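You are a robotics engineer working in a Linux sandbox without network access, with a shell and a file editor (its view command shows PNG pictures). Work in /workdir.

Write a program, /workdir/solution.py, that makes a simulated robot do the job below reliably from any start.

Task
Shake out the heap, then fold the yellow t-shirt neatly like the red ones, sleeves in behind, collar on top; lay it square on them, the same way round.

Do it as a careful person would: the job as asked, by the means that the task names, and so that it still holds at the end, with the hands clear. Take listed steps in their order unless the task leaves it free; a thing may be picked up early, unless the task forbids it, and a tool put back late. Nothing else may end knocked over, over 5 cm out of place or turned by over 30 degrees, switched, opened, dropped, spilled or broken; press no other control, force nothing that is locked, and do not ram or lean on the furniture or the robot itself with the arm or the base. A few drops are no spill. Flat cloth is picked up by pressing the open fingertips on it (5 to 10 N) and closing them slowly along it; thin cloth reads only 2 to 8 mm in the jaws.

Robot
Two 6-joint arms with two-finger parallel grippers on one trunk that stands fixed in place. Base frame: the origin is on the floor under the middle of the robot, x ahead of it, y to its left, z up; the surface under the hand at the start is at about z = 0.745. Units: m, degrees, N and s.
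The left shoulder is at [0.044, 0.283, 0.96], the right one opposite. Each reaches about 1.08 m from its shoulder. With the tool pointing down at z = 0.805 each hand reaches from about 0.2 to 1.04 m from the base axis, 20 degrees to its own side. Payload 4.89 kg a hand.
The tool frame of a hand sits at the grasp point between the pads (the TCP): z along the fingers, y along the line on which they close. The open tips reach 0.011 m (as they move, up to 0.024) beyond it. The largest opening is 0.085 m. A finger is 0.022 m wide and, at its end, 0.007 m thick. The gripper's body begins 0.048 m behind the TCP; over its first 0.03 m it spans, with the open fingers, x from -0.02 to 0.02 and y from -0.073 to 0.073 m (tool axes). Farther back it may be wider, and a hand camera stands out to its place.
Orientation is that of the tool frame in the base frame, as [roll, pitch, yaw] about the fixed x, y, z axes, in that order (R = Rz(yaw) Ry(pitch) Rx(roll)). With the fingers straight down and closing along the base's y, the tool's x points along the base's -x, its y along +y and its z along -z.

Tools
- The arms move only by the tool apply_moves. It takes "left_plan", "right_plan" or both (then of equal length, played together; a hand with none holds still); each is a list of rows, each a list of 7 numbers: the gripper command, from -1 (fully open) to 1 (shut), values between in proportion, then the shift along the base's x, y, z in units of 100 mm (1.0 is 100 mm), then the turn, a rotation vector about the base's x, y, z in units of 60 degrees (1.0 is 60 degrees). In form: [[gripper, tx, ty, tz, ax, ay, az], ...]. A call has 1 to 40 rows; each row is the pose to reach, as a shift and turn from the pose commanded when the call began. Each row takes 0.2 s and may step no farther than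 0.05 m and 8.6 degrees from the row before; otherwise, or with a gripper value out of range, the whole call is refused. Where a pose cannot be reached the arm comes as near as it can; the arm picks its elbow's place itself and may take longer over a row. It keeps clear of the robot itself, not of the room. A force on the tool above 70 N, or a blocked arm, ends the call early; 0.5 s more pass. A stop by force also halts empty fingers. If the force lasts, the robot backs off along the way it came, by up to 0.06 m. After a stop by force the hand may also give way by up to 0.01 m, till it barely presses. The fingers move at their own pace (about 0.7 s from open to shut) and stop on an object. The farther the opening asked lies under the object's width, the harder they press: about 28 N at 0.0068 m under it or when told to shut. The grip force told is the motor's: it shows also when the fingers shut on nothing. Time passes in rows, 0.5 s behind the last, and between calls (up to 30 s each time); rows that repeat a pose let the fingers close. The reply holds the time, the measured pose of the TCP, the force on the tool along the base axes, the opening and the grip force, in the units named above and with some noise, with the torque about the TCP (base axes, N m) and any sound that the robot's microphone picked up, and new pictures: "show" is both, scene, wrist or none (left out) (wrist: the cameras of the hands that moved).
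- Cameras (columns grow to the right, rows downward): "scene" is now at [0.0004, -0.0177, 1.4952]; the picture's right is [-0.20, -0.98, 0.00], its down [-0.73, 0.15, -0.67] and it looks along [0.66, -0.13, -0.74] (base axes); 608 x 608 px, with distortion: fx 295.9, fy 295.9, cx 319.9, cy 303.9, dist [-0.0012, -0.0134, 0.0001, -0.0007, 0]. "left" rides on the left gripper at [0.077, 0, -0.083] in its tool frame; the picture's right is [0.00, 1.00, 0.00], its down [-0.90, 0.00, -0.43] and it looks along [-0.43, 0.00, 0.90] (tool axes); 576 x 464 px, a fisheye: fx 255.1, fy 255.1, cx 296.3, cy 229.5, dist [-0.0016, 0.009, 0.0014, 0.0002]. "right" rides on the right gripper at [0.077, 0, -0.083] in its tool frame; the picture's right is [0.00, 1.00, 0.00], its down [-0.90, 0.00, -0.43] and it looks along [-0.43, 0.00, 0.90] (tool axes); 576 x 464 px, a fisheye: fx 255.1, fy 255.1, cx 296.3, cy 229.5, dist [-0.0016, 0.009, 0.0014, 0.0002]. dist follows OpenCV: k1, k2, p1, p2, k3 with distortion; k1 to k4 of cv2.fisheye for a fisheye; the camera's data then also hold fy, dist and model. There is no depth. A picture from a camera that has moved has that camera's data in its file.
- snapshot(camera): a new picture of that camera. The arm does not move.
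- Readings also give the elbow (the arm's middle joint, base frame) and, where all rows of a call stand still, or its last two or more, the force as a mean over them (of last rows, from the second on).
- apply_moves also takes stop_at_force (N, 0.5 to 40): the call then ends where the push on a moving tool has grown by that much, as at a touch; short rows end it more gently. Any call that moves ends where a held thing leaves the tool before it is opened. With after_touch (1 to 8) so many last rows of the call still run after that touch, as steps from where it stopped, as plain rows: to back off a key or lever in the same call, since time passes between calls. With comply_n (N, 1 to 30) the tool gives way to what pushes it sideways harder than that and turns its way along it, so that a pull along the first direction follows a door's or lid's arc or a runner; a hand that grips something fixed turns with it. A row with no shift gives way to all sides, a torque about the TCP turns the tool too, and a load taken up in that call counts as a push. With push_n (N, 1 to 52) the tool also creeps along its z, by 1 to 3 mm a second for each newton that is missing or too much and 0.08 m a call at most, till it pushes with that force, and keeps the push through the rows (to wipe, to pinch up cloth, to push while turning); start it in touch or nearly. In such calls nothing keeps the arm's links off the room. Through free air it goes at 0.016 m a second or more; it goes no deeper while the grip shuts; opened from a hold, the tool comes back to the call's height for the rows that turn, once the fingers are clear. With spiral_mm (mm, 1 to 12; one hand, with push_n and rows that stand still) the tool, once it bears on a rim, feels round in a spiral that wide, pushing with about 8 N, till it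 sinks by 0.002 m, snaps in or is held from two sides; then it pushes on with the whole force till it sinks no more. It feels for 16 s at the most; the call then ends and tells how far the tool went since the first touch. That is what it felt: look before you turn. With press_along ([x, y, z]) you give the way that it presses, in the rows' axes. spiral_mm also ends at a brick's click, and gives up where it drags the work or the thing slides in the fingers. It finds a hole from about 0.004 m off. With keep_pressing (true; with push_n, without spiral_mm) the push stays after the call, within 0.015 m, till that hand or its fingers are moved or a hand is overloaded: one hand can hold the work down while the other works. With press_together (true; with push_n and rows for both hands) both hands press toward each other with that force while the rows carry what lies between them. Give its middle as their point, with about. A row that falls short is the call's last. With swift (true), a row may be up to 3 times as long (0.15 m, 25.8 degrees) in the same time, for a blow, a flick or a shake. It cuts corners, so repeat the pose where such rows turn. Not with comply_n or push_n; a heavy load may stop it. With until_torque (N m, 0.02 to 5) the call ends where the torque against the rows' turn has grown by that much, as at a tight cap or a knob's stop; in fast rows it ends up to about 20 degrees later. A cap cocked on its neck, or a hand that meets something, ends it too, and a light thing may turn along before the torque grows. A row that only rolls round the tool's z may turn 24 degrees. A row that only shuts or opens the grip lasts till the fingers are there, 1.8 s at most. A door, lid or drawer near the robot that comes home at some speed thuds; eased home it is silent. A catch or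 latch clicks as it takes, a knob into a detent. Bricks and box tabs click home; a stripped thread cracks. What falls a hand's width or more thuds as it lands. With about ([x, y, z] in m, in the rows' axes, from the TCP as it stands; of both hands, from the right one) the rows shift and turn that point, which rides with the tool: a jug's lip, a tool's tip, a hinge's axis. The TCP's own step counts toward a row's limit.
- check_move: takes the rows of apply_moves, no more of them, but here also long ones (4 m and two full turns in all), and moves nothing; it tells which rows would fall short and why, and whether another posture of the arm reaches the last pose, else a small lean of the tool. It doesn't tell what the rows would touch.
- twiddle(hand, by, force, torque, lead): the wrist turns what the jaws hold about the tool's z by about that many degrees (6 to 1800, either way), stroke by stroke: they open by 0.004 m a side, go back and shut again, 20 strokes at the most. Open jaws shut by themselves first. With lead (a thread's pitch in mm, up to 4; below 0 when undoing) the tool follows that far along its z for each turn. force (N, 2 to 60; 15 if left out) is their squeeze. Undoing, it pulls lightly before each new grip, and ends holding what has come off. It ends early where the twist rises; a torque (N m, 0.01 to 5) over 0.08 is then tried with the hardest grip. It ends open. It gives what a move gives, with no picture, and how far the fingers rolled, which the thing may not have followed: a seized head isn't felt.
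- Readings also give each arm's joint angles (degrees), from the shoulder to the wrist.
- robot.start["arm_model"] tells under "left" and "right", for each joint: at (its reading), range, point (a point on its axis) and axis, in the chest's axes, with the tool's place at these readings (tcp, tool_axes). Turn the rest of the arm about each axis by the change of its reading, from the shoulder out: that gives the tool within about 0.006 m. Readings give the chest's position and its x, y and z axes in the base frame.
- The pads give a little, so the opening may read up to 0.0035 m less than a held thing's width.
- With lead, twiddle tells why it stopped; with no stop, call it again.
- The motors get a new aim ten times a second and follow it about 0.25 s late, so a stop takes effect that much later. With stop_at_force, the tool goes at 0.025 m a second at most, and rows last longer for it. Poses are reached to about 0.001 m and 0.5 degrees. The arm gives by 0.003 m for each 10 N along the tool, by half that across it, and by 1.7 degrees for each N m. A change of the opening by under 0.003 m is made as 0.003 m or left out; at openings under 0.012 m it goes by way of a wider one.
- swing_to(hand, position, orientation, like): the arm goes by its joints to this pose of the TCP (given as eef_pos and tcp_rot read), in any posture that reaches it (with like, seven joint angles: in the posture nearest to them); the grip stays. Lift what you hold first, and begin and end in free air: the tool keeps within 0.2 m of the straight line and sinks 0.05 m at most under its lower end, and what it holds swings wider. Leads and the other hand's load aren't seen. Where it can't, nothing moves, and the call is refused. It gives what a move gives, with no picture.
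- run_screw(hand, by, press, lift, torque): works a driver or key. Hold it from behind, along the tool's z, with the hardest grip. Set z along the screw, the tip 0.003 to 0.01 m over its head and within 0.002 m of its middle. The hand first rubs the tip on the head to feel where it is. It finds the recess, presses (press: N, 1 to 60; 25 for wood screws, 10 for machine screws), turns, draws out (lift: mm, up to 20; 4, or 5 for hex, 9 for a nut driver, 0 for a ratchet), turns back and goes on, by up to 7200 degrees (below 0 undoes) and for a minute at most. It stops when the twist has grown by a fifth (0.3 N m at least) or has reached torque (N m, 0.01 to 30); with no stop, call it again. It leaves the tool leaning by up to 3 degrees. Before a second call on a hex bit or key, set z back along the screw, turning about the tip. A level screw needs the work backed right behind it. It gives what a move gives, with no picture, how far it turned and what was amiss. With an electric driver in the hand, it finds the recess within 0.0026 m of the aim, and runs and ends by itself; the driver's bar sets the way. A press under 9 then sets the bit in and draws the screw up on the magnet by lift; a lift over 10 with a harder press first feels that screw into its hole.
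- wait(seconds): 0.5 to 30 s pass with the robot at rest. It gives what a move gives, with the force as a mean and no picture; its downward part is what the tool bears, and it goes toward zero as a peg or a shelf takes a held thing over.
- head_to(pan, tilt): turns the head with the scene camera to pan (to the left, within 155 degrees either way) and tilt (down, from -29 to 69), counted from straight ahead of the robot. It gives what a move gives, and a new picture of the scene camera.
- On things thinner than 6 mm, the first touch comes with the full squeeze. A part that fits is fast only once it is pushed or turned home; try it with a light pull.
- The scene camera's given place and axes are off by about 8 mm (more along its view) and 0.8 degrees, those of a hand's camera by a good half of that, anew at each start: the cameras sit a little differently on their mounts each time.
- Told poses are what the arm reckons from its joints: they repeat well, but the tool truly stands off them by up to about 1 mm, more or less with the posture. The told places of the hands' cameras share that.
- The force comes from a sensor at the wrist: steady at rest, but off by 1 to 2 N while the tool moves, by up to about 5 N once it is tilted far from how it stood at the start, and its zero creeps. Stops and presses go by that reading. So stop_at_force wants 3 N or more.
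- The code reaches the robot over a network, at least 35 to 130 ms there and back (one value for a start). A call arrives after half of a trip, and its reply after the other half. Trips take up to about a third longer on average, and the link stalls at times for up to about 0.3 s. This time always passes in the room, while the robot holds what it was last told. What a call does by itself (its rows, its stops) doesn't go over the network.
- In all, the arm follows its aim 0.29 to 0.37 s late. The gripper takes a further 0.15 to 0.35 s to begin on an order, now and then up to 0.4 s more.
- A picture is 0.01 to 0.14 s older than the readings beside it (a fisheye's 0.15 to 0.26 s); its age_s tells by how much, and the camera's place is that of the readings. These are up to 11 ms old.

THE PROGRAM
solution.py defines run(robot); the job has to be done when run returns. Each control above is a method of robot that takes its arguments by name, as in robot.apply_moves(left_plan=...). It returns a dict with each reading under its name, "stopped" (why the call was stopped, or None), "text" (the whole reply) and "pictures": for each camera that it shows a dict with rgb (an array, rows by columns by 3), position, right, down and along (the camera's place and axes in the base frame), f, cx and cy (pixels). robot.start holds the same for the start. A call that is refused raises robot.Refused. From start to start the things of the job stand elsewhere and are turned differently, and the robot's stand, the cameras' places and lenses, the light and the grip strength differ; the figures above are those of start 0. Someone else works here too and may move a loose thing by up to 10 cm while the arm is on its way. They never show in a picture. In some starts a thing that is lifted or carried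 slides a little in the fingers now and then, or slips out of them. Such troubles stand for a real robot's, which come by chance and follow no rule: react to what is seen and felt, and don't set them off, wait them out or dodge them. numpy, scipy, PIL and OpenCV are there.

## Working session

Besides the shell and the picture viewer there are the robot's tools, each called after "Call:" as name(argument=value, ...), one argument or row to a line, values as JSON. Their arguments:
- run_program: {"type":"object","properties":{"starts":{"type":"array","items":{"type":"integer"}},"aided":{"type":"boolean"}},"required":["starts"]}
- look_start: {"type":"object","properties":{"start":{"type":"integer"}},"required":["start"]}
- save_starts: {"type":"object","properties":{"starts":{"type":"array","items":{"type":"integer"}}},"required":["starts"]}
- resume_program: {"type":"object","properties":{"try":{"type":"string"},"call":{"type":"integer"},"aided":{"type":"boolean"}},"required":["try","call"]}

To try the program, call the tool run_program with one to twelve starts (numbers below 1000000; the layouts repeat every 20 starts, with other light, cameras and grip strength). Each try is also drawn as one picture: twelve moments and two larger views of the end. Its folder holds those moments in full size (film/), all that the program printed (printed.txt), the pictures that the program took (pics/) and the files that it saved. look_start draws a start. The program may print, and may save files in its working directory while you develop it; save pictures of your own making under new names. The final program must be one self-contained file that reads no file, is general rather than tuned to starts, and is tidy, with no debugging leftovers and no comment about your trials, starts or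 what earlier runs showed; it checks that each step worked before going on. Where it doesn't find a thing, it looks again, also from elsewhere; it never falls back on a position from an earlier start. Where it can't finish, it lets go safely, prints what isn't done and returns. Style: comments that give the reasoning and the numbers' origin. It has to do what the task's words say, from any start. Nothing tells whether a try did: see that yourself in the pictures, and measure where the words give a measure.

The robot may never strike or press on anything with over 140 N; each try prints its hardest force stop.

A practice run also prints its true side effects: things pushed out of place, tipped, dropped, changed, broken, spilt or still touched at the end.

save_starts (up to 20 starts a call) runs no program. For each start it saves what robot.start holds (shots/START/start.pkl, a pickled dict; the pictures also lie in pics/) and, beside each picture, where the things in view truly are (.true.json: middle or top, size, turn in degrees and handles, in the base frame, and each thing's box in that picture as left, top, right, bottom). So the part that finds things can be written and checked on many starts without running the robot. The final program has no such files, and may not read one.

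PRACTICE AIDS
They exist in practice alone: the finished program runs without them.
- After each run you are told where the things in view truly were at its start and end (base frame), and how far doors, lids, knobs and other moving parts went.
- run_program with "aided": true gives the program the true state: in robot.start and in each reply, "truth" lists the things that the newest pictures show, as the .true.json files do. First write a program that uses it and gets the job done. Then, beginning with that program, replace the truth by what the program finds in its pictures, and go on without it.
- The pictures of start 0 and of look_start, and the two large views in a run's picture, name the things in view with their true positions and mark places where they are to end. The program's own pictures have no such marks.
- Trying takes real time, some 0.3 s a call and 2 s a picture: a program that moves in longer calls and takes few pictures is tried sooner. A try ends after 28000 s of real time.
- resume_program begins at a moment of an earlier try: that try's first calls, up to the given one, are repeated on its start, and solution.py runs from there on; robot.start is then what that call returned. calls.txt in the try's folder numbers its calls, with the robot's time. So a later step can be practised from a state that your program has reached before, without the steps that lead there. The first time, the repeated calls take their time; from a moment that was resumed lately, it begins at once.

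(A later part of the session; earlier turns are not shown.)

```bash
cd /workdir && cat src/c_kin.py src/d_move.py src/e_pinch.py
```

```text
# --------------------------------------------------------------------------------- arm postures

# Link lengths and the arms' first axes, read off robot.start["arm_model"]; TIP is how far the
# shut fingertips reach beyond the TCP.
UPPER, FORE, OFFSET, WRIST, HAND, TIP = 0.425, 0.392, 0.134, 0.100, 0.242, 0.0235
ARM_BASE = {"left": np.array([0.06, 0.42, 0.96]), "right": np.array([0.06, -0.42, 0.96])}
# Balls that cover an arm: upper arm and elbow, forearm and wrist, gripper, then camera and fingers.
RADII = np.array([0.06] * 7 + [0.05] * 8 + [0.05, 0.045, 0.045, 0.04] + [0.025, 0.03, 0.03, 0.015])
UPPER_ARM, FROM_WRIST, BEFORE_FINGERS = slice(0, 5), slice(14, None), slice(0, -3)
REACH = 1.0                # from those axes, the table can be pinched this far away without strain
TOO_STRAINED = 1.5         # each strain is 1 at a limit that still leaves about a centimetre


def tool(across, lean):
    """Fingers down and closing along `across`, then leaned to point toward `lean` (in degrees)."""
    y, lean = at(unit(across), 0), np.asarray(lean, float)
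    upright = Rot.from_matrix(np.column_stack([np.cross(y, -Z), y, -Z]))
    return Rot.from_rotvec(np.stack([lean[..., 1], -lean[..., 0], 0 * lean[..., 0]], -1), degrees=True) * upright


def ramp(x, easy, limit):
    return np.maximum(0, (x - easy) / (limit - easy))**2


def clear_of(*beyond):
    """The distance from a block, given the distances beyond its faces."""
    d = np.stack(beyond)
    return np.linalg.norm(np.maximum(d, 0), axis=0) + np.minimum(d.max(0), 0)


def posture(hand, tip, turns, table):
    """Strain, covering balls and last joint (degrees) of an arm, elbow up, for each tool orientation."""
    sign, base = (1.0 if hand == "right" else -1.0), ARM_BASE[hand]
    x, y, z = np.moveaxis(turns.as_matrix().reshape(-1, 3, 3), -1, 0)
    tcp = tip - TIP * z
    flange = tcp - HAND * z
    # Upper arm and forearm swing in one upright plane, which passes the flange at OFFSET.
    d = flange - base
    radius = np.hypot(d[:, 0], d[:, 1])
    bearing = np.arctan2(d[:, 1], d[:, 0]) - sign * np.arcsin(np.minimum(OFFSET / radius, 1))
    ahead = np.stack([np.cos(bearing), np.sin(bearing), 0 * bearing], -1)
    normal = np.cross(Z, ahead)
    link = np.cross(z, normal)
    bend = np.linalg.norm(link, axis=-1)          # 0 where the wrist is singular
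    link /= bend[:, None] + 1e-9
    wrist = flange - WRIST * link
    out, rise = ((wrist - base) * ahead).sum(-1), wrist[:, 2] - base[2]
    span = np.hypot(out, rise)
    fold = np.arccos(np.clip((span**2 - UPPER**2 - FORE**2) / (2 * UPPER * FORE), -1, 1))
    pitch = np.arctan2(out, rise) - np.arctan2(FORE * np.sin(fold), UPPER + FORE * np.cos(fold))
    elbow = base + UPPER * (np.sin(pitch)[:, None] * ahead + np.cos(pitch)[:, None] * Z)
    roll = np.degrees(np.arctan2(-(y * link).sum(-1), -(x * link).sum(-1)))

    def line(a, b, n):
        return [a + (b - a) * t for t in np.linspace(0, 1, n)]

    aside = sign * OFFSET * normal
    balls = np.stack(line(base + aside, elbow + aside, 6) + line(elbow, wrist - aside, 7)
                     + line(wrist - aside, wrist + 0.15 * aside, 3)[1:] + line(flange - 0.02 * z, tcp - 0.08 * z, 4)
                     + [tcp + 0.077 * x - 0.083 * z, tcp - 0.05 * z + 0.04 * y, tcp - 0.05 * z - 0.04 * y, tcp], 1)
    u, v = np.moveaxis(table.uv(balls), -1, 0)
    bx, by, bz = np.moveaxis(balls, -1, 0)

    def gap(distances, part=slice(None)):
        return (distances - RADII)[:, part].min(-1)

    own = np.linalg.norm(balls[:, FROM_WRIST, None] - balls[:, None, UPPER_ARM], axis=-1).min((1, 2))
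    strains = [
        ramp(span, 0.775, 0.812), ramp(span, 0.25, 0.17), ramp(radius, 0.23, 0.16), ramp(out, 0.08, 0.0),
        ramp(bend, 0.55, 0.25), ramp(abs(roll), 130, 168), ramp(own, 0.19, 0.145),
        # The robot's own mounting plate and the post of its head.
        ramp(gap(clear_of(bx - 0.135, bz - 0.81), FROM_WRIST), 0.05, 0.018),
        ramp(gap(clear_of(bx, abs(by) - 0.03), FROM_WRIST), 0.08, 0.04),
        # The furniture round the table, measured from its corner in the pictures: the wall shelf
        # behind its left end, the rack in front of its right end, the wall, and the top itself.
        ramp(gap(clear_of(0.46 - u, v + 0.01, 1.04 - bz)), 0.05, 0.01),
        ramp(gap(clear_of(u, 0.91 - v, bz - 1.32)), 0.05, 0.01),
        ramp(gap(0.8 - u), 0.08, 0.02),
        ramp(gap(bz - min(tip[2], PILE_TOP), BEFORE_FINGERS), 0.025, 0.003)]
    posture.terms = dict(zip("span fold axis back wrist roll own plate head shelf rack wall top".split(), strains))  #dbg
    return sum(strains), balls, roll


def crowding(a, b):
    """The strain between each of one arm's postures and each of the other's."""
    gaps = np.linalg.norm(a[:, None, :, None] - b[None, :, None, :], axis=-1) - RADII[:, None] - RADII
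    return ramp(gaps.min((2, 3)), 0.06, 0.015)


class Goal:
    """A place for the fingertips, the line on which they close and their opening (None: as it is).

    The tool leans as told unless that strains the arm; `give` (degrees) says how readily it departs
    from that. With `level` it departs only about the closing line, so that both tips still touch.
    """

    def __init__(self, p, across, width=None, lean=(0, 0), level=False, give=50):
        self.p, self.across, self.width = np.array(p, float), unit(across), width
        self.lean, self.level, self.give = np.asarray(lean, float), level, give

    def leans(self):
        if self.level:
            return self.lean + np.arange(-40, 41, 5.0)[:, None] * side(self.across)
        rings = [(0, 1), (8, 8), (16, 8), (25, 12), (35, 12), (47, 16), (58, 16), (68, 24)]
        return np.array([self.lean] + [r * heading(2 * np.pi * k / n) for r, n in rings for k in range(n)])


def best_leans(goals, table, standing, before):
    """Leans for the goals {hand: Goal}, their strain, and the lesser cost of leaning otherwise than
    wished or than `before`. `standing` lists the balls of an arm that holds still."""
    options = {}
    for hand, goal in goals.items():
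        leans = goal.leans()
        strain, balls, _ = posture(hand, goal.p, tool(goal.across, leans), table)
        strain += sum(crowding(balls, other)[:, 0] for other in standing)
        cost = 0.4 * (np.linalg.norm(leans - goal.lean, axis=1) / goal.give)**2
        if hand in before:
            cost += 0.2 * (np.linalg.norm(leans - before[hand].lean, axis=1) / 50)**2
        keep = np.argsort(strain + cost)[:30]
        options[hand] = leans[keep], strain[keep], cost[keep], balls[keep]
    if len(options) == 1:
        (hand, (leans, strain, cost, _)), = options.items()
        return {hand: leans[0]}, strain[0], cost[0]
    leans, strain, cost, balls = zip(options["left"], options["right"])
    strain = strain[0][:, None] + strain[1] + crowding(*balls)
    cost = cost[0][:, None] + cost[1]
    i, j = np.unravel_index(np.argmin(strain + cost), strain.shape)
    return {"left": leans[0][i], "right": leans[1][j]}, strain[i, j], cost[i, j]


# ---------------------------------------------------------------------------------------- moving

SHUT, OPEN = 0.0, 0.085
EMPTY = 0.001              # shut jaws read under this; the thinnest pinch of cloth reads 0.002


class Arms:
    """Moves the fingertips through goals, and watches that they get there and keep the cloth."""

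    def __init__(self, robot):
        self.robot, self.reply, self.table = robot, robot.start, None
        self.aim = {h: self.measured(h) for h in HANDS}
        self.width = {h: self.reply[h + "_gripper_width"] for h in HANDS}
        self.holding = set()
        self.cast = {name: colour_cast(cam) for name, cam in self.reply["pictures"].items()}

    def picture(self, name, reply=None):
        return dict((reply or self.reply)["pictures"][name], cast=self.cast[name])

    def measured(self, hand):
        return np.array(self.reply[hand + "_eef_pos"]), Rot.from_euler("xyz", self.reply[hand + "_tcp_rot"], degrees=True)

    def now(self, hand):
        """The pose last commanded, as a Goal."""
        tcp, turn = self.aim[hand]
        z = turn.apply(Z)
        lean = unit(z[:2]) * np.degrees(np.arccos(np.clip(-z[2], -1, 1)))
        upright = Rot.from_rotvec([-lean[1], lean[0], 0], degrees=True) * turn
        return Goal(tcp + TIP * z, upright.apply([0, 1, 0])[:2], None, lean)

    def moved(self, hand, shift, width=None):
        now = self.now(hand)
        return Goal(now.p + shift, now.across, width, now.lean, give=20)

    def lift_force(self, hand):
        return self.reply[hand + "_wrist_force"][2]

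    def has_cloth(self, hand):
        return self.reply[hand + "_gripper_width"] > EMPTY

    def send(self, rows, **options):
        """Plays rows {hand: [(TCP, orientation, opening)]}, at most 40 to a call."""
        for first in range(0, len(next(iter(rows.values()))), 40):
            part = {h: rows[h][first:first + 40] for h in rows}
            plans = {h + "_plan": [[float(np.clip(1 - 2 * width / OPEN, -1, 1)), *((tcp - self.aim[h][0]) * 10).tolist(),
                                    *((turn * self.aim[h][1].inv()).as_rotvec(degrees=True) / 60).tolist()]
                                   for tcp, turn, width in part[h]] for h in part}
            try:
                self.reply = self.robot.apply_moves(**plans, **options)
            except self.robot.Refused as refusal:
                raise Setback(f"a move was refused: {refusal}")
            stopped, short = self.reply["stopped"], False
            for h in part:
                tcp, turn, self.width[h] = part[h][-1]
                reached = self.measured(h)
                off = dist(tcp, reached[0]) > 0.015 or (reached[1] * turn.inv()).magnitude() > 0.1
                self.aim[h] = reached if stopped or off else (tcp, turn)
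                short |= off
            dbg_move(self, part, short)  #dbg
            lost = {h for h in self.holding if not self.has_cloth(h)}
            if lost:
                self.holding -= lost
                raise Setback("the cloth slipped out of the fingers")
            if stopped and "as much as was asked" in stopped:       # the touch that was felt for
                return
            if stopped or short:
                raise Setback(stopped or "an arm fell short of its pose")

    def run(self, keys, step=0.045, **options):
        """Goes in straight lines through keys [{hand: Goal}], leaning just as they say."""
        hands = list(keys[0])
        rows, width, before = {h: [] for h in hands}, dict(self.width), {h: self.now(h) for h in hands}
        for key in keys:
            yaw = {h: angle(before[h].across, key[h].across) for h in hands}
            # A row may step 0.05 m and 8.6 degrees.
            n = int(np.ceil(max(max(1, dist(key[h].p, before[h].p) / step,
                                    (abs(np.degrees(yaw[h])) + dist(key[h].lean, before[h].lean)) / 8) for h in hands)))
            for h in hands:
                a, b = before[h], key[h]
                width[h] = width[h] if b.width is None else b.width
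                for t in np.arange(1, n + 1) / n:
                    turn = tool(turned(a.across, t * yaw[h]), a.lean + t * (b.lean - a.lean))
                    rows[h].append((a.p + t * (b.p - a.p) - TIP * turn.apply(Z), turn, width[h]))
            before = key
        self.send(rows, **options)

    def yaw_between(self, hand, a, b):
        """The turn from goal a to goal b, taken the way round that the last joint's range allows."""
        rolls = [posture(hand, g.p, tool(g.across, g.lean), self.table)[2][0] for g in (a, b)]
        yaw = angle(a.across, b.across)
        return yaw + 2 * np.pi * np.round((np.radians(rolls[1] - rolls[0]) - yaw) / (2 * np.pi))

    def standing(self, hands):
        return [posture(h, self.now(h).p, self.aim[h][1], self.table)[1] for h in hands]

    def weigh(self, steps):
        """For steps [{hand: Goal}] on their own: the keys, the worst strain and the mean cost."""
        keys, strains, costs = [], [], []
        standing = self.standing(self.holding - set(steps[0]))     # an empty hand can make way
        for goals in steps:
            leans, strain, cost = best_leans(goals, self.table, standing, keys[-1] if keys else {})
            keys.append({h: Goal(g.p, g.across, g.width, leans[h]) for h, g in goals.items()})
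            strains.append(strain)
            costs.append(strain + cost)
        return keys, max(strains), np.mean(costs)

    def go(self, steps, **options):
        """Goes through the steps, choosing the leans anew every 0.12 m or 50 degrees on the way."""
        hands = list(steps[0])
        standing = self.standing(set(HANDS) - set(hands))
        keys = [{h: self.now(h) for h in hands}]
        worst = 0  #dbg
        for goals in steps:
            before = keys[-1]
            yaw = {h: self.yaw_between(h, before[h], goals[h]) for h in hands}
            n = 1 + int(max(max(dist(goals[h].p, before[h].p) / 0.12, abs(yaw[h]) / 0.9) for h in hands))
            last = best_leans(goals, self.table, standing, {})[0] if n > 1 else None
            between = [{h: Goal(a.p + t * (goals[h].p - a.p), turned(a.across, t * yaw[h]), goals[h].width,
                                a.lean + t * (last[h] - a.lean)) for h, a in before.items()} for t in np.arange(1, n) / n]
            for part in between + [goals]:
                leans = best_leans(part, self.table, standing, keys[-1])[0]
                worst = max(worst, dbg_strain(self, part, leans, standing))  #dbg
                keys.append({h: Goal(g.p, g.across, g.width, leans[h]) for h, g in part.items()})
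        if worst > 0.6: note("   strain", float(worst), len(keys), dbg_terms(self, keys[1:]))  #dbg
        self.run(keys[1:], **options)

    def shift(self, shifts, width=None, **options):
        self.run([{h: self.moved(h, d, width) for h, d in shifts.items()}], **options)

    def rising(self, hands, z):
        """The step, if one is needed, that takes the hands straight up to z."""
        lacking = {h: max(0, z - self.now(h).p[2]) for h in hands}
        return [{h: self.moved(h, lacking[h] * Z) for h in hands}] if max(lacking.values()) > 0.02 else []

    def release(self, hands, opening=0.03):
        self.holding -= set(hands)
        self.shift({h: 0 * Z for h in hands}, opening)

    def shake(self, hands, stroke):
        """Two swift strokes to and fro; each turning pose is repeated so that it isn't cut."""
        self.send({h: [(self.aim[h][0] + k * at(stroke, 0), self.aim[h][1], SHUT) for k in (1, 1, 0, 0, 1, 1, 0, 0, 0)]
                   for h in hands}, swift=True)


# -------------------------------------------------------------------------------------- pinching

HOVER = 0.075              # from this height a hand's camera shows the cloth between the fingers
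PRESS = 6.0                # within the 5 to 10 N that the task names for taking up flat cloth


class Grasp:
    """A pinch: the fingertips, `opening` apart along `across`, pressed on a surface at height z.

    The hand's own close view corrects its place, so that the cloth's `edges`, each given as (way
    out, distance), lie that far from it. A `tip` (way out, distance, depth) is an end of the cloth.
    """

    def __init__(self, p, across, opening, edges=(), tip=None, z=TOP, lean=(0, 0)):
        self.p, self.across, self.opening = np.array(p, float), unit(across), opening
        self.edges, self.tip, self.z, self.lean = edges, tip, z, np.asarray(lean, float)

    def turned(self, a):
        return Grasp(self.p, turned(self.across, a), self.opening, self.edges, self.tip, self.z, self.lean)

    def goal(self, height):
        return Goal(at(self.p, self.z + height), self.across, self.opening, self.lean, level=True, give=35)

    def touching(self, height):
        """The goal at which the lowest corner of the leaning fingers is that high over the surface."""
        tilts = np.radians([self.lean @ side(self.across), self.lean @ self.across])
        corner = abs(np.sin(tilts)) @ [0.009, self.opening / 2 + 0.005]
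        return Goal(at(self.p, self.z + corner + height), self.across, None, self.lean)

    def aim(self, cam, within=0.04):
        view = View(cam, self.p, 0.03 + 2 * within, 0.001, self.z + 0.004)
        cloth = closed(opened(view.yellow, 2), 3)
        was = self.p.copy()  #dbg
        if self.tip:
            out, inset, depth = self.tip
            x, y = np.moveaxis(Frame(self.p + inset * out, out).xy(view.xy), -1, 0)
            end = largest(cloth & (abs(x) < 0.05) & (abs(y) < 0.045))
            if not end.any() or y[end].max() > within:
                dbg_view("aimfail", view, cloth, [was])  #dbg
                raise Setback("the cloth is not where it was")
            self.p = end_of(view.xy[end], out, depth) - inset * out
        for n, (out, inset) in enumerate(self.edges):
            # A band is followed outward; it keeps 0.015 m farther off the edges still to be found.
            band = Frame(self.p + inset * out - 0.015 * sum(later for later, _ in self.edges[n + 1:]), out)
            ys = np.arange(0.005 - within, within, 0.001)
            covered = view.value(cloth, band.at(np.linspace(-0.008, 0.008, 7)[:, None], ys[:, None, None])).mean(1) > 0.5
            if not covered.any() or covered[-4:].any():
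                dbg_view("aimfail", view, cloth, [was])  #dbg
                raise Setback("the cloth is not where it was")
            self.p = self.p + out * ys[covered][-1]
        dbg_view("aim", view, cloth, [was, self.p]); note("  aim", self.p - was)  #dbg
        return self.p


class Hands(Arms):
    """Takes up cloth with one hand or both."""

    def choose(self, options, then=lambda grasps: [], skews=(0, 45, -45)):
        """Of options [{hand: Grasp}], each either way round, the grasps with which the pinch and
        the steps then(grasps) come easiest, and their worst strain.

        A hand leans only about its closing line. So where the left one is strained, it tries
        closing at 45 degrees to the line wished, which lets it lean, and reach, another way.
        """
        rated = []
        for skew in np.radians(skews):
            for option in options:
                for turns in itertools.product((0, np.pi), repeat=len(option)):
                    grasps = {h: g.turned(a + skew * (h == "left")) for (h, g), a in zip(option.items(), turns)}
                    keys, strain, cost = self.weigh([{h: g.goal(z) for h, g in grasps.items()} for z in (HOVER, 0)] + then(grasps))
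                    turning = sum(abs(self.yaw_between(h, self.now(h), keys[0][h])) for h in grasps)
                    rated.append((strain + cost + 0.03 * turning + abs(skew), grasps, strain))
                    rated[-1][1][next(iter(grasps))].keys = keys, skew  #dbg
            _, grasps, strain = min(rated, key=lambda rating: rating[0])
            if strain < 1 and not skew:
                break
        dbg_choice(self, min(rated, key=lambda rating: rating[0]))  #dbg
        return grasps, strain

    def pinch(self, grasps, press=PRESS, shove=None):
        """Presses the open fingertips on the cloth, slides them by `shove` if given, and shuts them."""
        (key,), strain, _ = self.weigh([{h: g.goal(0) for h, g in grasps.items()}])
        if strain > TOO_STRAINED:
            raise Setback("the cloth lies out of reach")
        above = {h: Goal(g.p + HOVER * Z, g.across, g.width, g.lean, give=20) for h, g in key.items()}
        self.go(self.rising(grasps, TOP + HOVER) + [above], show="wrist")
        free = {h: self.lift_force(h) for h in grasps}
        for h, g in grasps.items():
            g.lean = key[h].lean
            g.aim(self.picture(h))
        self.run([{h: g.touching(0.03) for h, g in grasps.items()}])
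        self.run([{h: g.touching(z) for h, g in grasps.items()} for z in (0.008, 0)], stop_at_force=press + 2)
        for _ in range(6):
            lacking = {h: press - (self.lift_force(h) - free[h]) for h in grasps}
            if max(map(abs, lacking.values())) < 2.5:
                break
            # The arm gives by 0.003 m for each 10 N, and the cloth a little more.
            self.shift({h: -Z * np.clip(0.0004 * force, -0.005, 0.003) for h, force in lacking.items()})
        if shove is not None:
            self.shift({h: shove for h in grasps}, step=0.008)
        self.shift({h: 0 * Z for h in grasps}, SHUT)
        self.holding |= {h for h in grasps if self.has_cloth(h)}
        if not self.holding >= set(grasps):
            raise Setback("a pinch caught no cloth")

    def lay_down(self, sweeps, opening):
        """Lets go, strokes the cloth that the pinches had gathered out flat again, and slopes away,
        since a finger that rose at once could lift the edge with it."""
        self.release(sweeps, opening)
        self.go([{h: self.moved(h, sweep + t * (0.025 * unit(sweep) + 0.015 * Z)) for h, sweep in sweeps.items()} for t in (0, 1)])

    def tauten(self, most):
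        """Parts the hands till the cloth between them pulls, eases it by 0.014 m, and gives their gap."""
        line = self.now("right").p - self.now("left").p
        out = unit(line) * (most - np.linalg.norm(line)) / 2
        self.shift({"left": -out, "right": out}, stop_at_force=3.5)
        if self.reply["stopped"]:
            self.shift({"left": 0.007 * unit(line), "right": -0.007 * unit(line)})
        return dist(self.now("right").p, self.now("left").p)


def abreast(middle, line, gap, z, across):
    """Goals for both hands, `gap` apart on a line that runs from the left to the right one."""
    return {h: Goal(at(middle + k * line * gap / 2, z), across[h]) for h, k in zip(HANDS, (-1, 1))}


def either_hand(grasps):
    return [dict(zip(HANDS, grasps)), dict(zip(HANDS, grasps[::-1]))]


def corner_grasps(axes, outline, end, opening, inset, z):
    """Grasps at both corners of the collar end (1) or the other end (-1) of a folded shirt."""
    grasps, out = [], end * axes.up
    for k in (1, -1):
        x, y = (axes.xy(outline) * [k, end]).T
        corner_x = np.median(x[(x > 0.05) & (y > y.max() - 0.09) & (y < y.max() - 0.05)]) - 0.018
        corner_y = y[abs(x - corner_x) < 0.006].max() - inset
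        grasps.append(Grasp(axes.at(k * corner_x, end * corner_y), out, opening, [(k * axes.left, 0.018), (out, inset)], z=z))
    return grasps
```

```bash
cd /workdir && sed -n 1,320p src/f_job.py
```

```text
# --------------------------------------------------------------------------------------- the job

# Where the side folds lie from the shirt's middle: half a red shirt's width (0.106 m), plus the
# 0.008 m that a closing pinch draws the cloth outward. The shoulders are folded narrower, since
# they widen by about 0.02 m while the packet hangs from the hands.
FOLD_AT_HEM, FOLD_AT_SLEEVE = 0.114, 0.100
SLIDE = 0.003              # the first fold draws the shirt to its side, and so takes in less than the second
SHORT_OF_HEM = 0.018       # the shoulders are laid so far short of the hem; the collar makes that up
SLANTS = (0, 10, 20, 30)   # degrees; a packet that hangs more aslant than this creases
CLIMB = 0.02               # how much higher a packet is towed when it has to climb the pile's side
MOST_SETBACKS, MOST_SECONDS = 12, 1200     # the work gives up after five times its usual length
LENIENT = False  #dbg


class Job:
    """The steps of the work. Each first looks whether the shirt is as that step needs it."""

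    def __init__(self, robot):
        self.robot, self.hands = robot, Hands(robot)
        self.table = self.pile = self.pile_shape = self.sheet = None
        self.place = None              # where the shirt was last seen or left
        self.bias = np.zeros(2)        # by how much the right hand's camera misplaces things
        self.last_look = (None, None, None)
        self.repeats = 0               # how often the present step has met with a setback

    def opening(self, usual):
        """A pinch takes more cloth when its step is being repeated."""
        return usual + 0.005 * self.repeats

    # ---- looking

    def spot(self, colour, cams=()):
        """The rough place of the yellow or the red cloth, and the pictures; the head turns till it shows."""
        turns = (self.hands.picture("scene", self.robot.head_to(pan=pan, tilt=45)) for pan in (-15, -50, 25, -85))
        for cam in itertools.chain(cams, turns):
            view = View(cam, [0.65, -0.15], 0.8, 0.004, TOP + 0.03)
            cloth = view.garment(getattr(view, colour))
            if view.area(cloth) > 0.008:           # a third of the heap
                return view.xy[cloth].mean(0), cam
        raise Setback(f"no {colour} shirt is in view")

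    def parked(self, hand):
        return Goal(at(self.table.at(0.15, -0.12 if hand == "left" else 0.6), 1.07), -self.table.v, OPEN)

    def look(self, centre, z, across=None):
        """A view from the right hand, high enough to show the whole shirt between and before the fingers."""
        reply, place, cam = self.last_look
        if reply is not self.hands.reply or across is not None or dist(place, centre) > 0.04:
            across = -self.table.v if across is None else across
            away = unit(centre - ARM_BASE["right"][:2])
            for back in (0, 0.04, 0.08, 0.12, 0.16):       # a hand that cannot be right above looks aslant
                above = Goal(at(centre - 0.03 * side(across) - back * away, TOP + 0.375), across, OPEN,
                             np.degrees(back / 0.375) * away, give=15)
                if dist(self.hands.weigh([{"right": above}])[0][0]["right"].lean, above.lean) < 5:
                    break
            self.hands.go(self.hands.rising(HANDS, PILE_TOP + 0.1) + [{"left": self.parked("left"), "right": above}], show="wrist")
            cam = self.hands.picture("right")
            cam["position"] = cam["position"] - at(self.bias, 0)
            self.last_look = self.hands.reply, centre, cam
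        return View(cam, centre, 0.42, 0.002, z, self.table.u)

    def look_at_shirt(self, z=TOP + 0.003):
        for _ in range(4):
            view = self.look(self.place, z)
            cut_off = grown(view.shirt, 2) & ~view.seen
            if view.area(view.shirt) < 0.005:
                self.place = self.spot("yellow")[0]
            elif cut_off.any():
                self.place = self.place + 0.05 * unit(view.xy[cut_off].mean(0) - self.place)
            elif dist(view.xy[view.shirt].mean(0), self.place) > 0.08:
                self.place = view.xy[view.shirt].mean(0)
            else:
                dbg_view(self.step, view, None); dbg_truth(self.hands, self.step)  #dbg
                return view
        raise Setback("the yellow shirt is not to be seen from above")

    def look_at_pile(self, place, across=None):
        for _ in range(3):
            view = self.look(place, PILE_TOP - 0.006, across)      # the height of its rounded edges
            red = view.garment(view.red)
            pile = find_folded(view, red)
            if pile and dist(pile.o, place) < 0.06:
                dbg_view("pile", view, red); note("pile", pile.o, pile.up, pile.size, pile.print_at)  #dbg
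                return pile, view.cam
            place = view.xy[red].mean(0) if red.any() else self.spot("red")[0]
        raise Setback("the pile of red shirts is not to be made out")

    def survey(self):
        cams = [self.hands.picture(name, self.robot.start) for name in ("scene", "right", "left")]
        self.place, cam = self.spot("yellow", cams)
        self.table = self.hands.table = find_table(cams + [cam] * all(cam is not c for c in cams), self.place)
        if self.table is None:
            raise Setback("the table is not to be made out")
        note("table", self.table.o, np.degrees(self.table.yaw))  #dbg
        # The camera's error turns with the hand. So the pile truly lies halfway between where two
        # opposite views show it, and their difference gives the error in the usual view.
        self.bias = np.zeros(2)
        one = self.look_at_pile(self.spot("red", cams)[0], self.table.u)[0]
        other = self.look_at_pile(one.o, -self.table.u)[0]
        self.pile = one
        if dist(one.o, other.o) < 0.04:                            # else the pile has been moved meanwhile
            self.bias, self.pile.o = side(one.o - other.o) / 2, (one.o + other.o) / 2
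        # From right above its corner the table is seen more exactly; but the views have to agree.
        close = find_table([self.look(self.table.at(0.12, 0.2), TOP).cam], self.place)
        if close and dist(close.o, self.table.o) < 0.04 and abs(close.yaw - self.table.yaw) < np.radians(4):
            self.table = self.hands.table = close
        note("table", self.table.o, np.degrees(self.table.yaw), "bias", self.bias, "pile", self.pile.o)  #dbg

    def surface(self, p):
        return PILE_TOP if (abs(self.pile.xy(p)) < self.pile.size / 2).all() else TOP

    def site(self, u, aside=0.0):
        """A point on the middle line of the table's free end.

        That line keeps the sleeves (0.24 m from it) between the table's edge and the pile. Where it
        can't, or the hem's corner would lie too far for the left arm, one sleeve hangs over the edge.
        """
        free = self.table.uv(self.pile.corners())[:, 1].min()
        beyond = dist(self.table.at(LENGTH, 0.23 - WIDTH / 2), ARM_BASE["left"][:2]) - REACH
        return self.table.at(u, np.clip(min(free - 0.24, 0.23 - beyond), 0.19, 0.23) + aside)

    # ---- shaking out

    def shake_out(self):
        """Lifts and spreads the shirt till its hem shows."""
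        view = self.look_at_shirt(TOP + 0.02)
        self.unfold(view, find_tips(view))
        for _ in range(4):
            view = self.look_at_shirt()
            if find_hem(view):
                return
            # What the left hand held last is an end of the shirt, and so the best thing to lift next.
            left_end = end_of(view.xy[view.shirt], -self.table.v), -self.table.v
            self.unfold(view, [left_end] + find_tips(view))

    def unfold(self, view, tips):
        hands, table = self.hands, self.table
        grasps, others = [], opened(view.green | view.red, 2)
        for end, out in tips:
            # The fingers need the table under them, and must keep off the other garments.
            for inset in (0.018, 0.035, 0.05):
                p = end - inset * out
                if table.uv(p).min() > 0.015 and not others[np.linalg.norm(view.xy - p, axis=-1) < 0.035].any():
                    grasps.append(Grasp(p, side(out), 0.05, tip=(out, inset, 0.025), z=self.surface(p) + 0.002))
                    break
        middle = view.xy[np.unravel_index(ndi.distance_transform_edt(view.shirt).argmax(), view.shirt.shape)]
        if not grasps:                             # no tip lies free on the table
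            grasps = [Grasp(middle, table.v, 0.06, z=self.surface(middle) + 0.005)]
        grasp = hands.choose([{"right": grasps[self.repeats % len(grasps)]}])[0]["right"]
        hands.pinch({"right": grasp})
        self.place = self.site(0.25)

        def right_hand(p, height):
            return {"right": Goal(at(p, TOP + height), grasp.across)}

        # By a sleeve the shirt hangs 0.55 m long. Drawn to the right as it is lowered, it trails its other end.
        hands.go([right_hand(grasp.p, 0.15), right_hand(middle, 0.33), right_hand(self.site(0.25, -0.05), 0.57)])
        hands.shake(["right"], -0.08 * table.u)
        for height in (0.28, 0.08):                # a shirt that is still folded hangs shorter
            hands.go([right_hand(self.site(0.25, -0.12), height + 0.25), right_hand(self.site(0.25, 0.22), height)])
            view = self.look_from_left(self.site(0.25, -0.15), 0.185, table.u, 0.27)
            if (table.uv(view.xy[view.shirt])[:, 1] < table.uv(self.site(0, 0.1))[1]).sum() > 100:
                break
            hands.go([{"left": self.parked("left")}])
        else:
            raise Setback("the shirt's free end is not in view")
        end = end_of(view.xy[view.shirt], -table.v, 0.008)
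        hands.pinch(hands.choose([{"left": Grasp(end + 0.014 * table.v, table.u, self.opening(0.036), tip=(-table.v, 0.014, 0.008))}])[0])
        self.spread()
        hands.release(["left"])
        view = self.look_from_left(self.site(0.25, -0.11), 0.285, -table.v, 0.42)
        if not find_hem(view):
            # The hands had two corners across the shirt; the corner that hung down lies next to the right hand's.
            cloth, out = view.xy[view.shirt], unit(table.u - 0.5 * table.v)
            end = end_of(cloth[cloth @ table.u > (cloth @ table.u).max() - 0.06], out)
            hands.pinch(hands.choose([{"left": Grasp(end - 0.02 * out, side(out), 0.045, tip=(out, 0.02, 0.02))}])[0])
            self.spread()
        hands.release(sorted(hands.holding))

    def look_from_left(self, p, height, across, half):
        """A view from the left hand, while the right one holds the shirt."""
        self.hands.go(self.hands.rising(["left"], TOP + 0.11) + [{"left": Goal(at(p, TOP + height), across, OPEN)}], show="wrist")
        view = View(self.hands.picture("left"), p + 0.07 * self.table.v, half, 0.002, TOP + 0.004)
        dbg_view("left", view, view.shirt); dbg_truth(self.hands, "left")  #dbg
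        return view

    def spread(self):
        """Stretches the shirt between the hands, shakes it, and lays it out toward the robot."""
        hands, table = self.hands, self.table
        across = {h: hands.now(h).across for h in HANDS}

        def held(u, height, gap):
            return abreast(self.site(u, -0.01), table.v, gap, TOP + height, across)

        gap = min(dist(hands.now("left").p, hands.now("right").p) - 0.03, 0.44)
        hands.go([held(0.27, 0.2, gap), held(0.28, 0.4, gap)])
        gap = hands.tauten(0.52)                   # the span of the sleeves
        note("gap", gap)  #dbg
        hands.shake(HANDS, -0.1 * table.u)
        # The hem comes down 0.4 m from the front edge, or nearer if the left hand could not take it there.
        nearer = np.clip(dist(self.site(0.4, -0.12), ARM_BASE["left"][:2]) - REACH + 0.015, 0, 0.05)
        last = held(0.11 - nearer, 0.032, min(gap, 0.48))
        last["right"].p[2] = PILE_TOP + 0.02       # it may end over the pile's edge
        hands.go([held(0.38 - nearer, 0.36, gap), held(0.16 - nearer, 0.11, gap), last])

    # ---- laying flat

    def lay_flat(self):
        """Lays the shirt out by its hem; should it come face up, it is turned by its left sleeve."""
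        for _ in range(3):
            view = self.look_at_shirt()
            hem = find_hem(view)
            if not hem:
                raise Spoilt("the hem does not show")
            self.lay_by_hem(view, *hem)
            view = self.look_at_shirt()
            if view.area(view.blue & view.shirt) < 0.001:
                return self.check_flat(view)
            cloth = view.xy[view.shirt]
            sleeve = cloth[self.table.uv(cloth)[:, 0] < self.table.uv(self.place)[0] - 0.05]
            self.unfold(view, [(end_of(sleeve, -self.table.v), -self.table.v)])
        raise Spoilt("the shirt keeps coming face up")

    def lay_steps(self, grasps, inward, hem_u):
        table, line = self.table, grasps["right"].p - grasps["left"].p
        gap, hang = np.linalg.norm(line) - 0.015, LENGTH - 0.015       # the pinches gather some cloth

        def held(u, height):
            return abreast(self.site(u), table.v, gap, TOP + height, {h: turned(g.across, angle(line, table.v)) for h, g in grasps.items()})

        lift = abreast(grasps["left"].p + line / 2 + 0.02 * inward, unit(line), gap, TOP + 0.08, {h: g.across for h, g in grasps.items()})
        # The collar touches down near the table's front edge, but not nearer to the robot than the
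        # arms can hold it; then the hands sink by as much as they advance.
        near = max(hem_u - hang, (0.24 - self.site(0)[0]) / table.u[0])
        return [lift, held(0.25, 0.28), held(0.22, hang + 0.06), held(near, hang + 0.03), held(near, hang),
                held(hem_u - 0.035, 0.037), held(hem_u, 0.007)]

    def lay_by_hem(self, view, a, b, inward):
        hands, table = self.hands, self.table
        if (b - a) @ table.v < 0:
            a, b = b, a
        line, opening = unit(b - a), self.opening(0.035)
        inset = opening / 2 - 0.003                # the outer finger stands on the cloth's very edge
        corners = {h: Grasp(corner - inset * out + 0.012 * inward, line, opening, [(out, inset), (-inward, 0.012)])
                   for h, corner, out in (("left", a, -line), ("right", b, line))}
        # The hem goes as far back as the arms and the green heap behind it allow.
        green = table.uv(view.xy[opened(view.green, 3)])
        room = green[abs(green[:, 1] - table.uv(self.site(0))[1]) < WIDTH / 2 + 0.02, 0].min(initial=1.0)
        for hem_u in np.arange(np.clip(room - 0.03, 0.44, 0.49), 0.39, -0.015):
            grasps = hands.choose([corners], lambda grasps: self.lay_steps(grasps, inward, hem_u))[0]
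            if hands.weigh(self.lay_steps(grasps, inward, hem_u)[-1:])[1] < 0.8:
                break
        note("  lay", room, hem_u)  #dbg
        hands.pinch(grasps)
        self.place = self.site(hem_u + 0.012 - LENGTH / 2)
        steps = self.lay_steps(grasps, inward, hem_u)
        hands.go(steps[:3])
        hands.shake(HANDS, -0.1 * table.u)
        hands.go(steps[3:])
        hands.lay_down({"left": at(-0.03 * table.v, -0.002), "right": at(0.03 * table.v, -0.002)}, 0.025)

    def check_flat(self, view):
        hem = find_hem(view)
        if not hem or hem[2] @ self.table.u > -0.9:
            raise Setback("the shirt has not come down flat")
        self.sheet = fit_sheet(view, Frame((hem[0] + hem[1]) / 2, hem[2]), 0.24)
        note("flat", self.sheet.o, self.sheet.up, self.sheet.size, view.area(view.shirt))  #dbg
        if (abs(self.sheet.size[0] - WIDTH) > 0.03 or not self.at_full_length(self.sheet)
                or view.area(view.shirt) < 0.92 * self.sheet.size.prod()):
            raise Setback("the shirt has not come down flat")

    def at_full_length(self, sheet):
        """What hangs over the table's front edge does not show from above."""
        return min(LENGTH, self.table.uv(sheet.o)[0]) - 0.03 < sheet.size[1] < LENGTH + 0.03

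    # ---- folding

    def fold_left_side(self):
        """Where the right side lies too far for the left arm, this fold first draws the shirt leftward."""
        room = self.table.uv(self.sheet.at(-FOLD_AT_HEM, LENGTH / 2))[1] - 0.012
        for pull in np.linspace(0, max(room, 0), 5):
            drawn = Frame(self.sheet.at(-pull, 0), self.sheet.up)
            spots = [Grasp(drawn.at(x - 0.015, y), drawn.left, 0.035) for x, y in ((WIDTH / 2, 0.02), (SLEEVE_END, SLEEVE_AT))]
            if self.hands.choose(either_hand(spots), lambda grasps: self.side_steps(drawn, 1, grasps), [0])[1] < 1:
                break
        note("  pull", pull)  #dbg
        view = self.fold_side(-1, pull)
        # The fold shifts the shirt a little, so its middle is taken anew from the side still open.
        half = fit_sheet(view, self.sheet, 0.24)
        note("refit", self.sheet.xy(half.at((half.size[0] - self.sheet.size[0]) / 2, 0)), np.degrees(angle(self.sheet.up, half.up)), half.size)  #dbg
        self.sheet = Frame(half.at((half.size[0] - self.sheet.size[0]) / 2, 0), half.up, self.sheet.size)

    def fold_right_side(self):
        self.fold_side(1)

    def fold_side(self, k, pull=0.0):
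        """Folds in what lies beyond the fold line at the sleeve and at the hem: both at once if
        the hands can, else one after the other."""
        hands, out = self.hands, k * self.sheet.left
        opening = self.opening(0.035)
        inset = opening / 2 - 0.003

        def then(grasps):
            return self.side_steps(self.sheet, k, grasps, pull * (len(grasps) == 2))

        for _ in range(5):
            view = self.look_at_shirt()
            x, y = (self.sheet.xy(view.outline(view.shirt)) * [k, 1]).T
            hem_at = np.median(y[(x > 0.07) & (y < 0.03)].tolist() or [0]) + 0.02
            spots = []
            for height in (hem_at, SLEEVE_AT):
                far = x[abs(y - height) < 0.008].max(initial=0)
                note("  side", k, height, far)  #dbg
                # A sleeve that hangs over the table's edge is taken where it still lies on the top.
                over = max(0, 0.008 - self.table.uv(self.sheet.at(k * far, height))[1])
                if far > FOLD_AT_HEM + 0.03:
                    spots.append(Grasp(self.sheet.at(k * (far - over - inset), height), out, opening, [] if over else [(out, inset)]))
            if not spots:
                return view
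            grasps, strain = hands.choose(either_hand(spots), then) if len(spots) == 2 else (None, np.inf)
```

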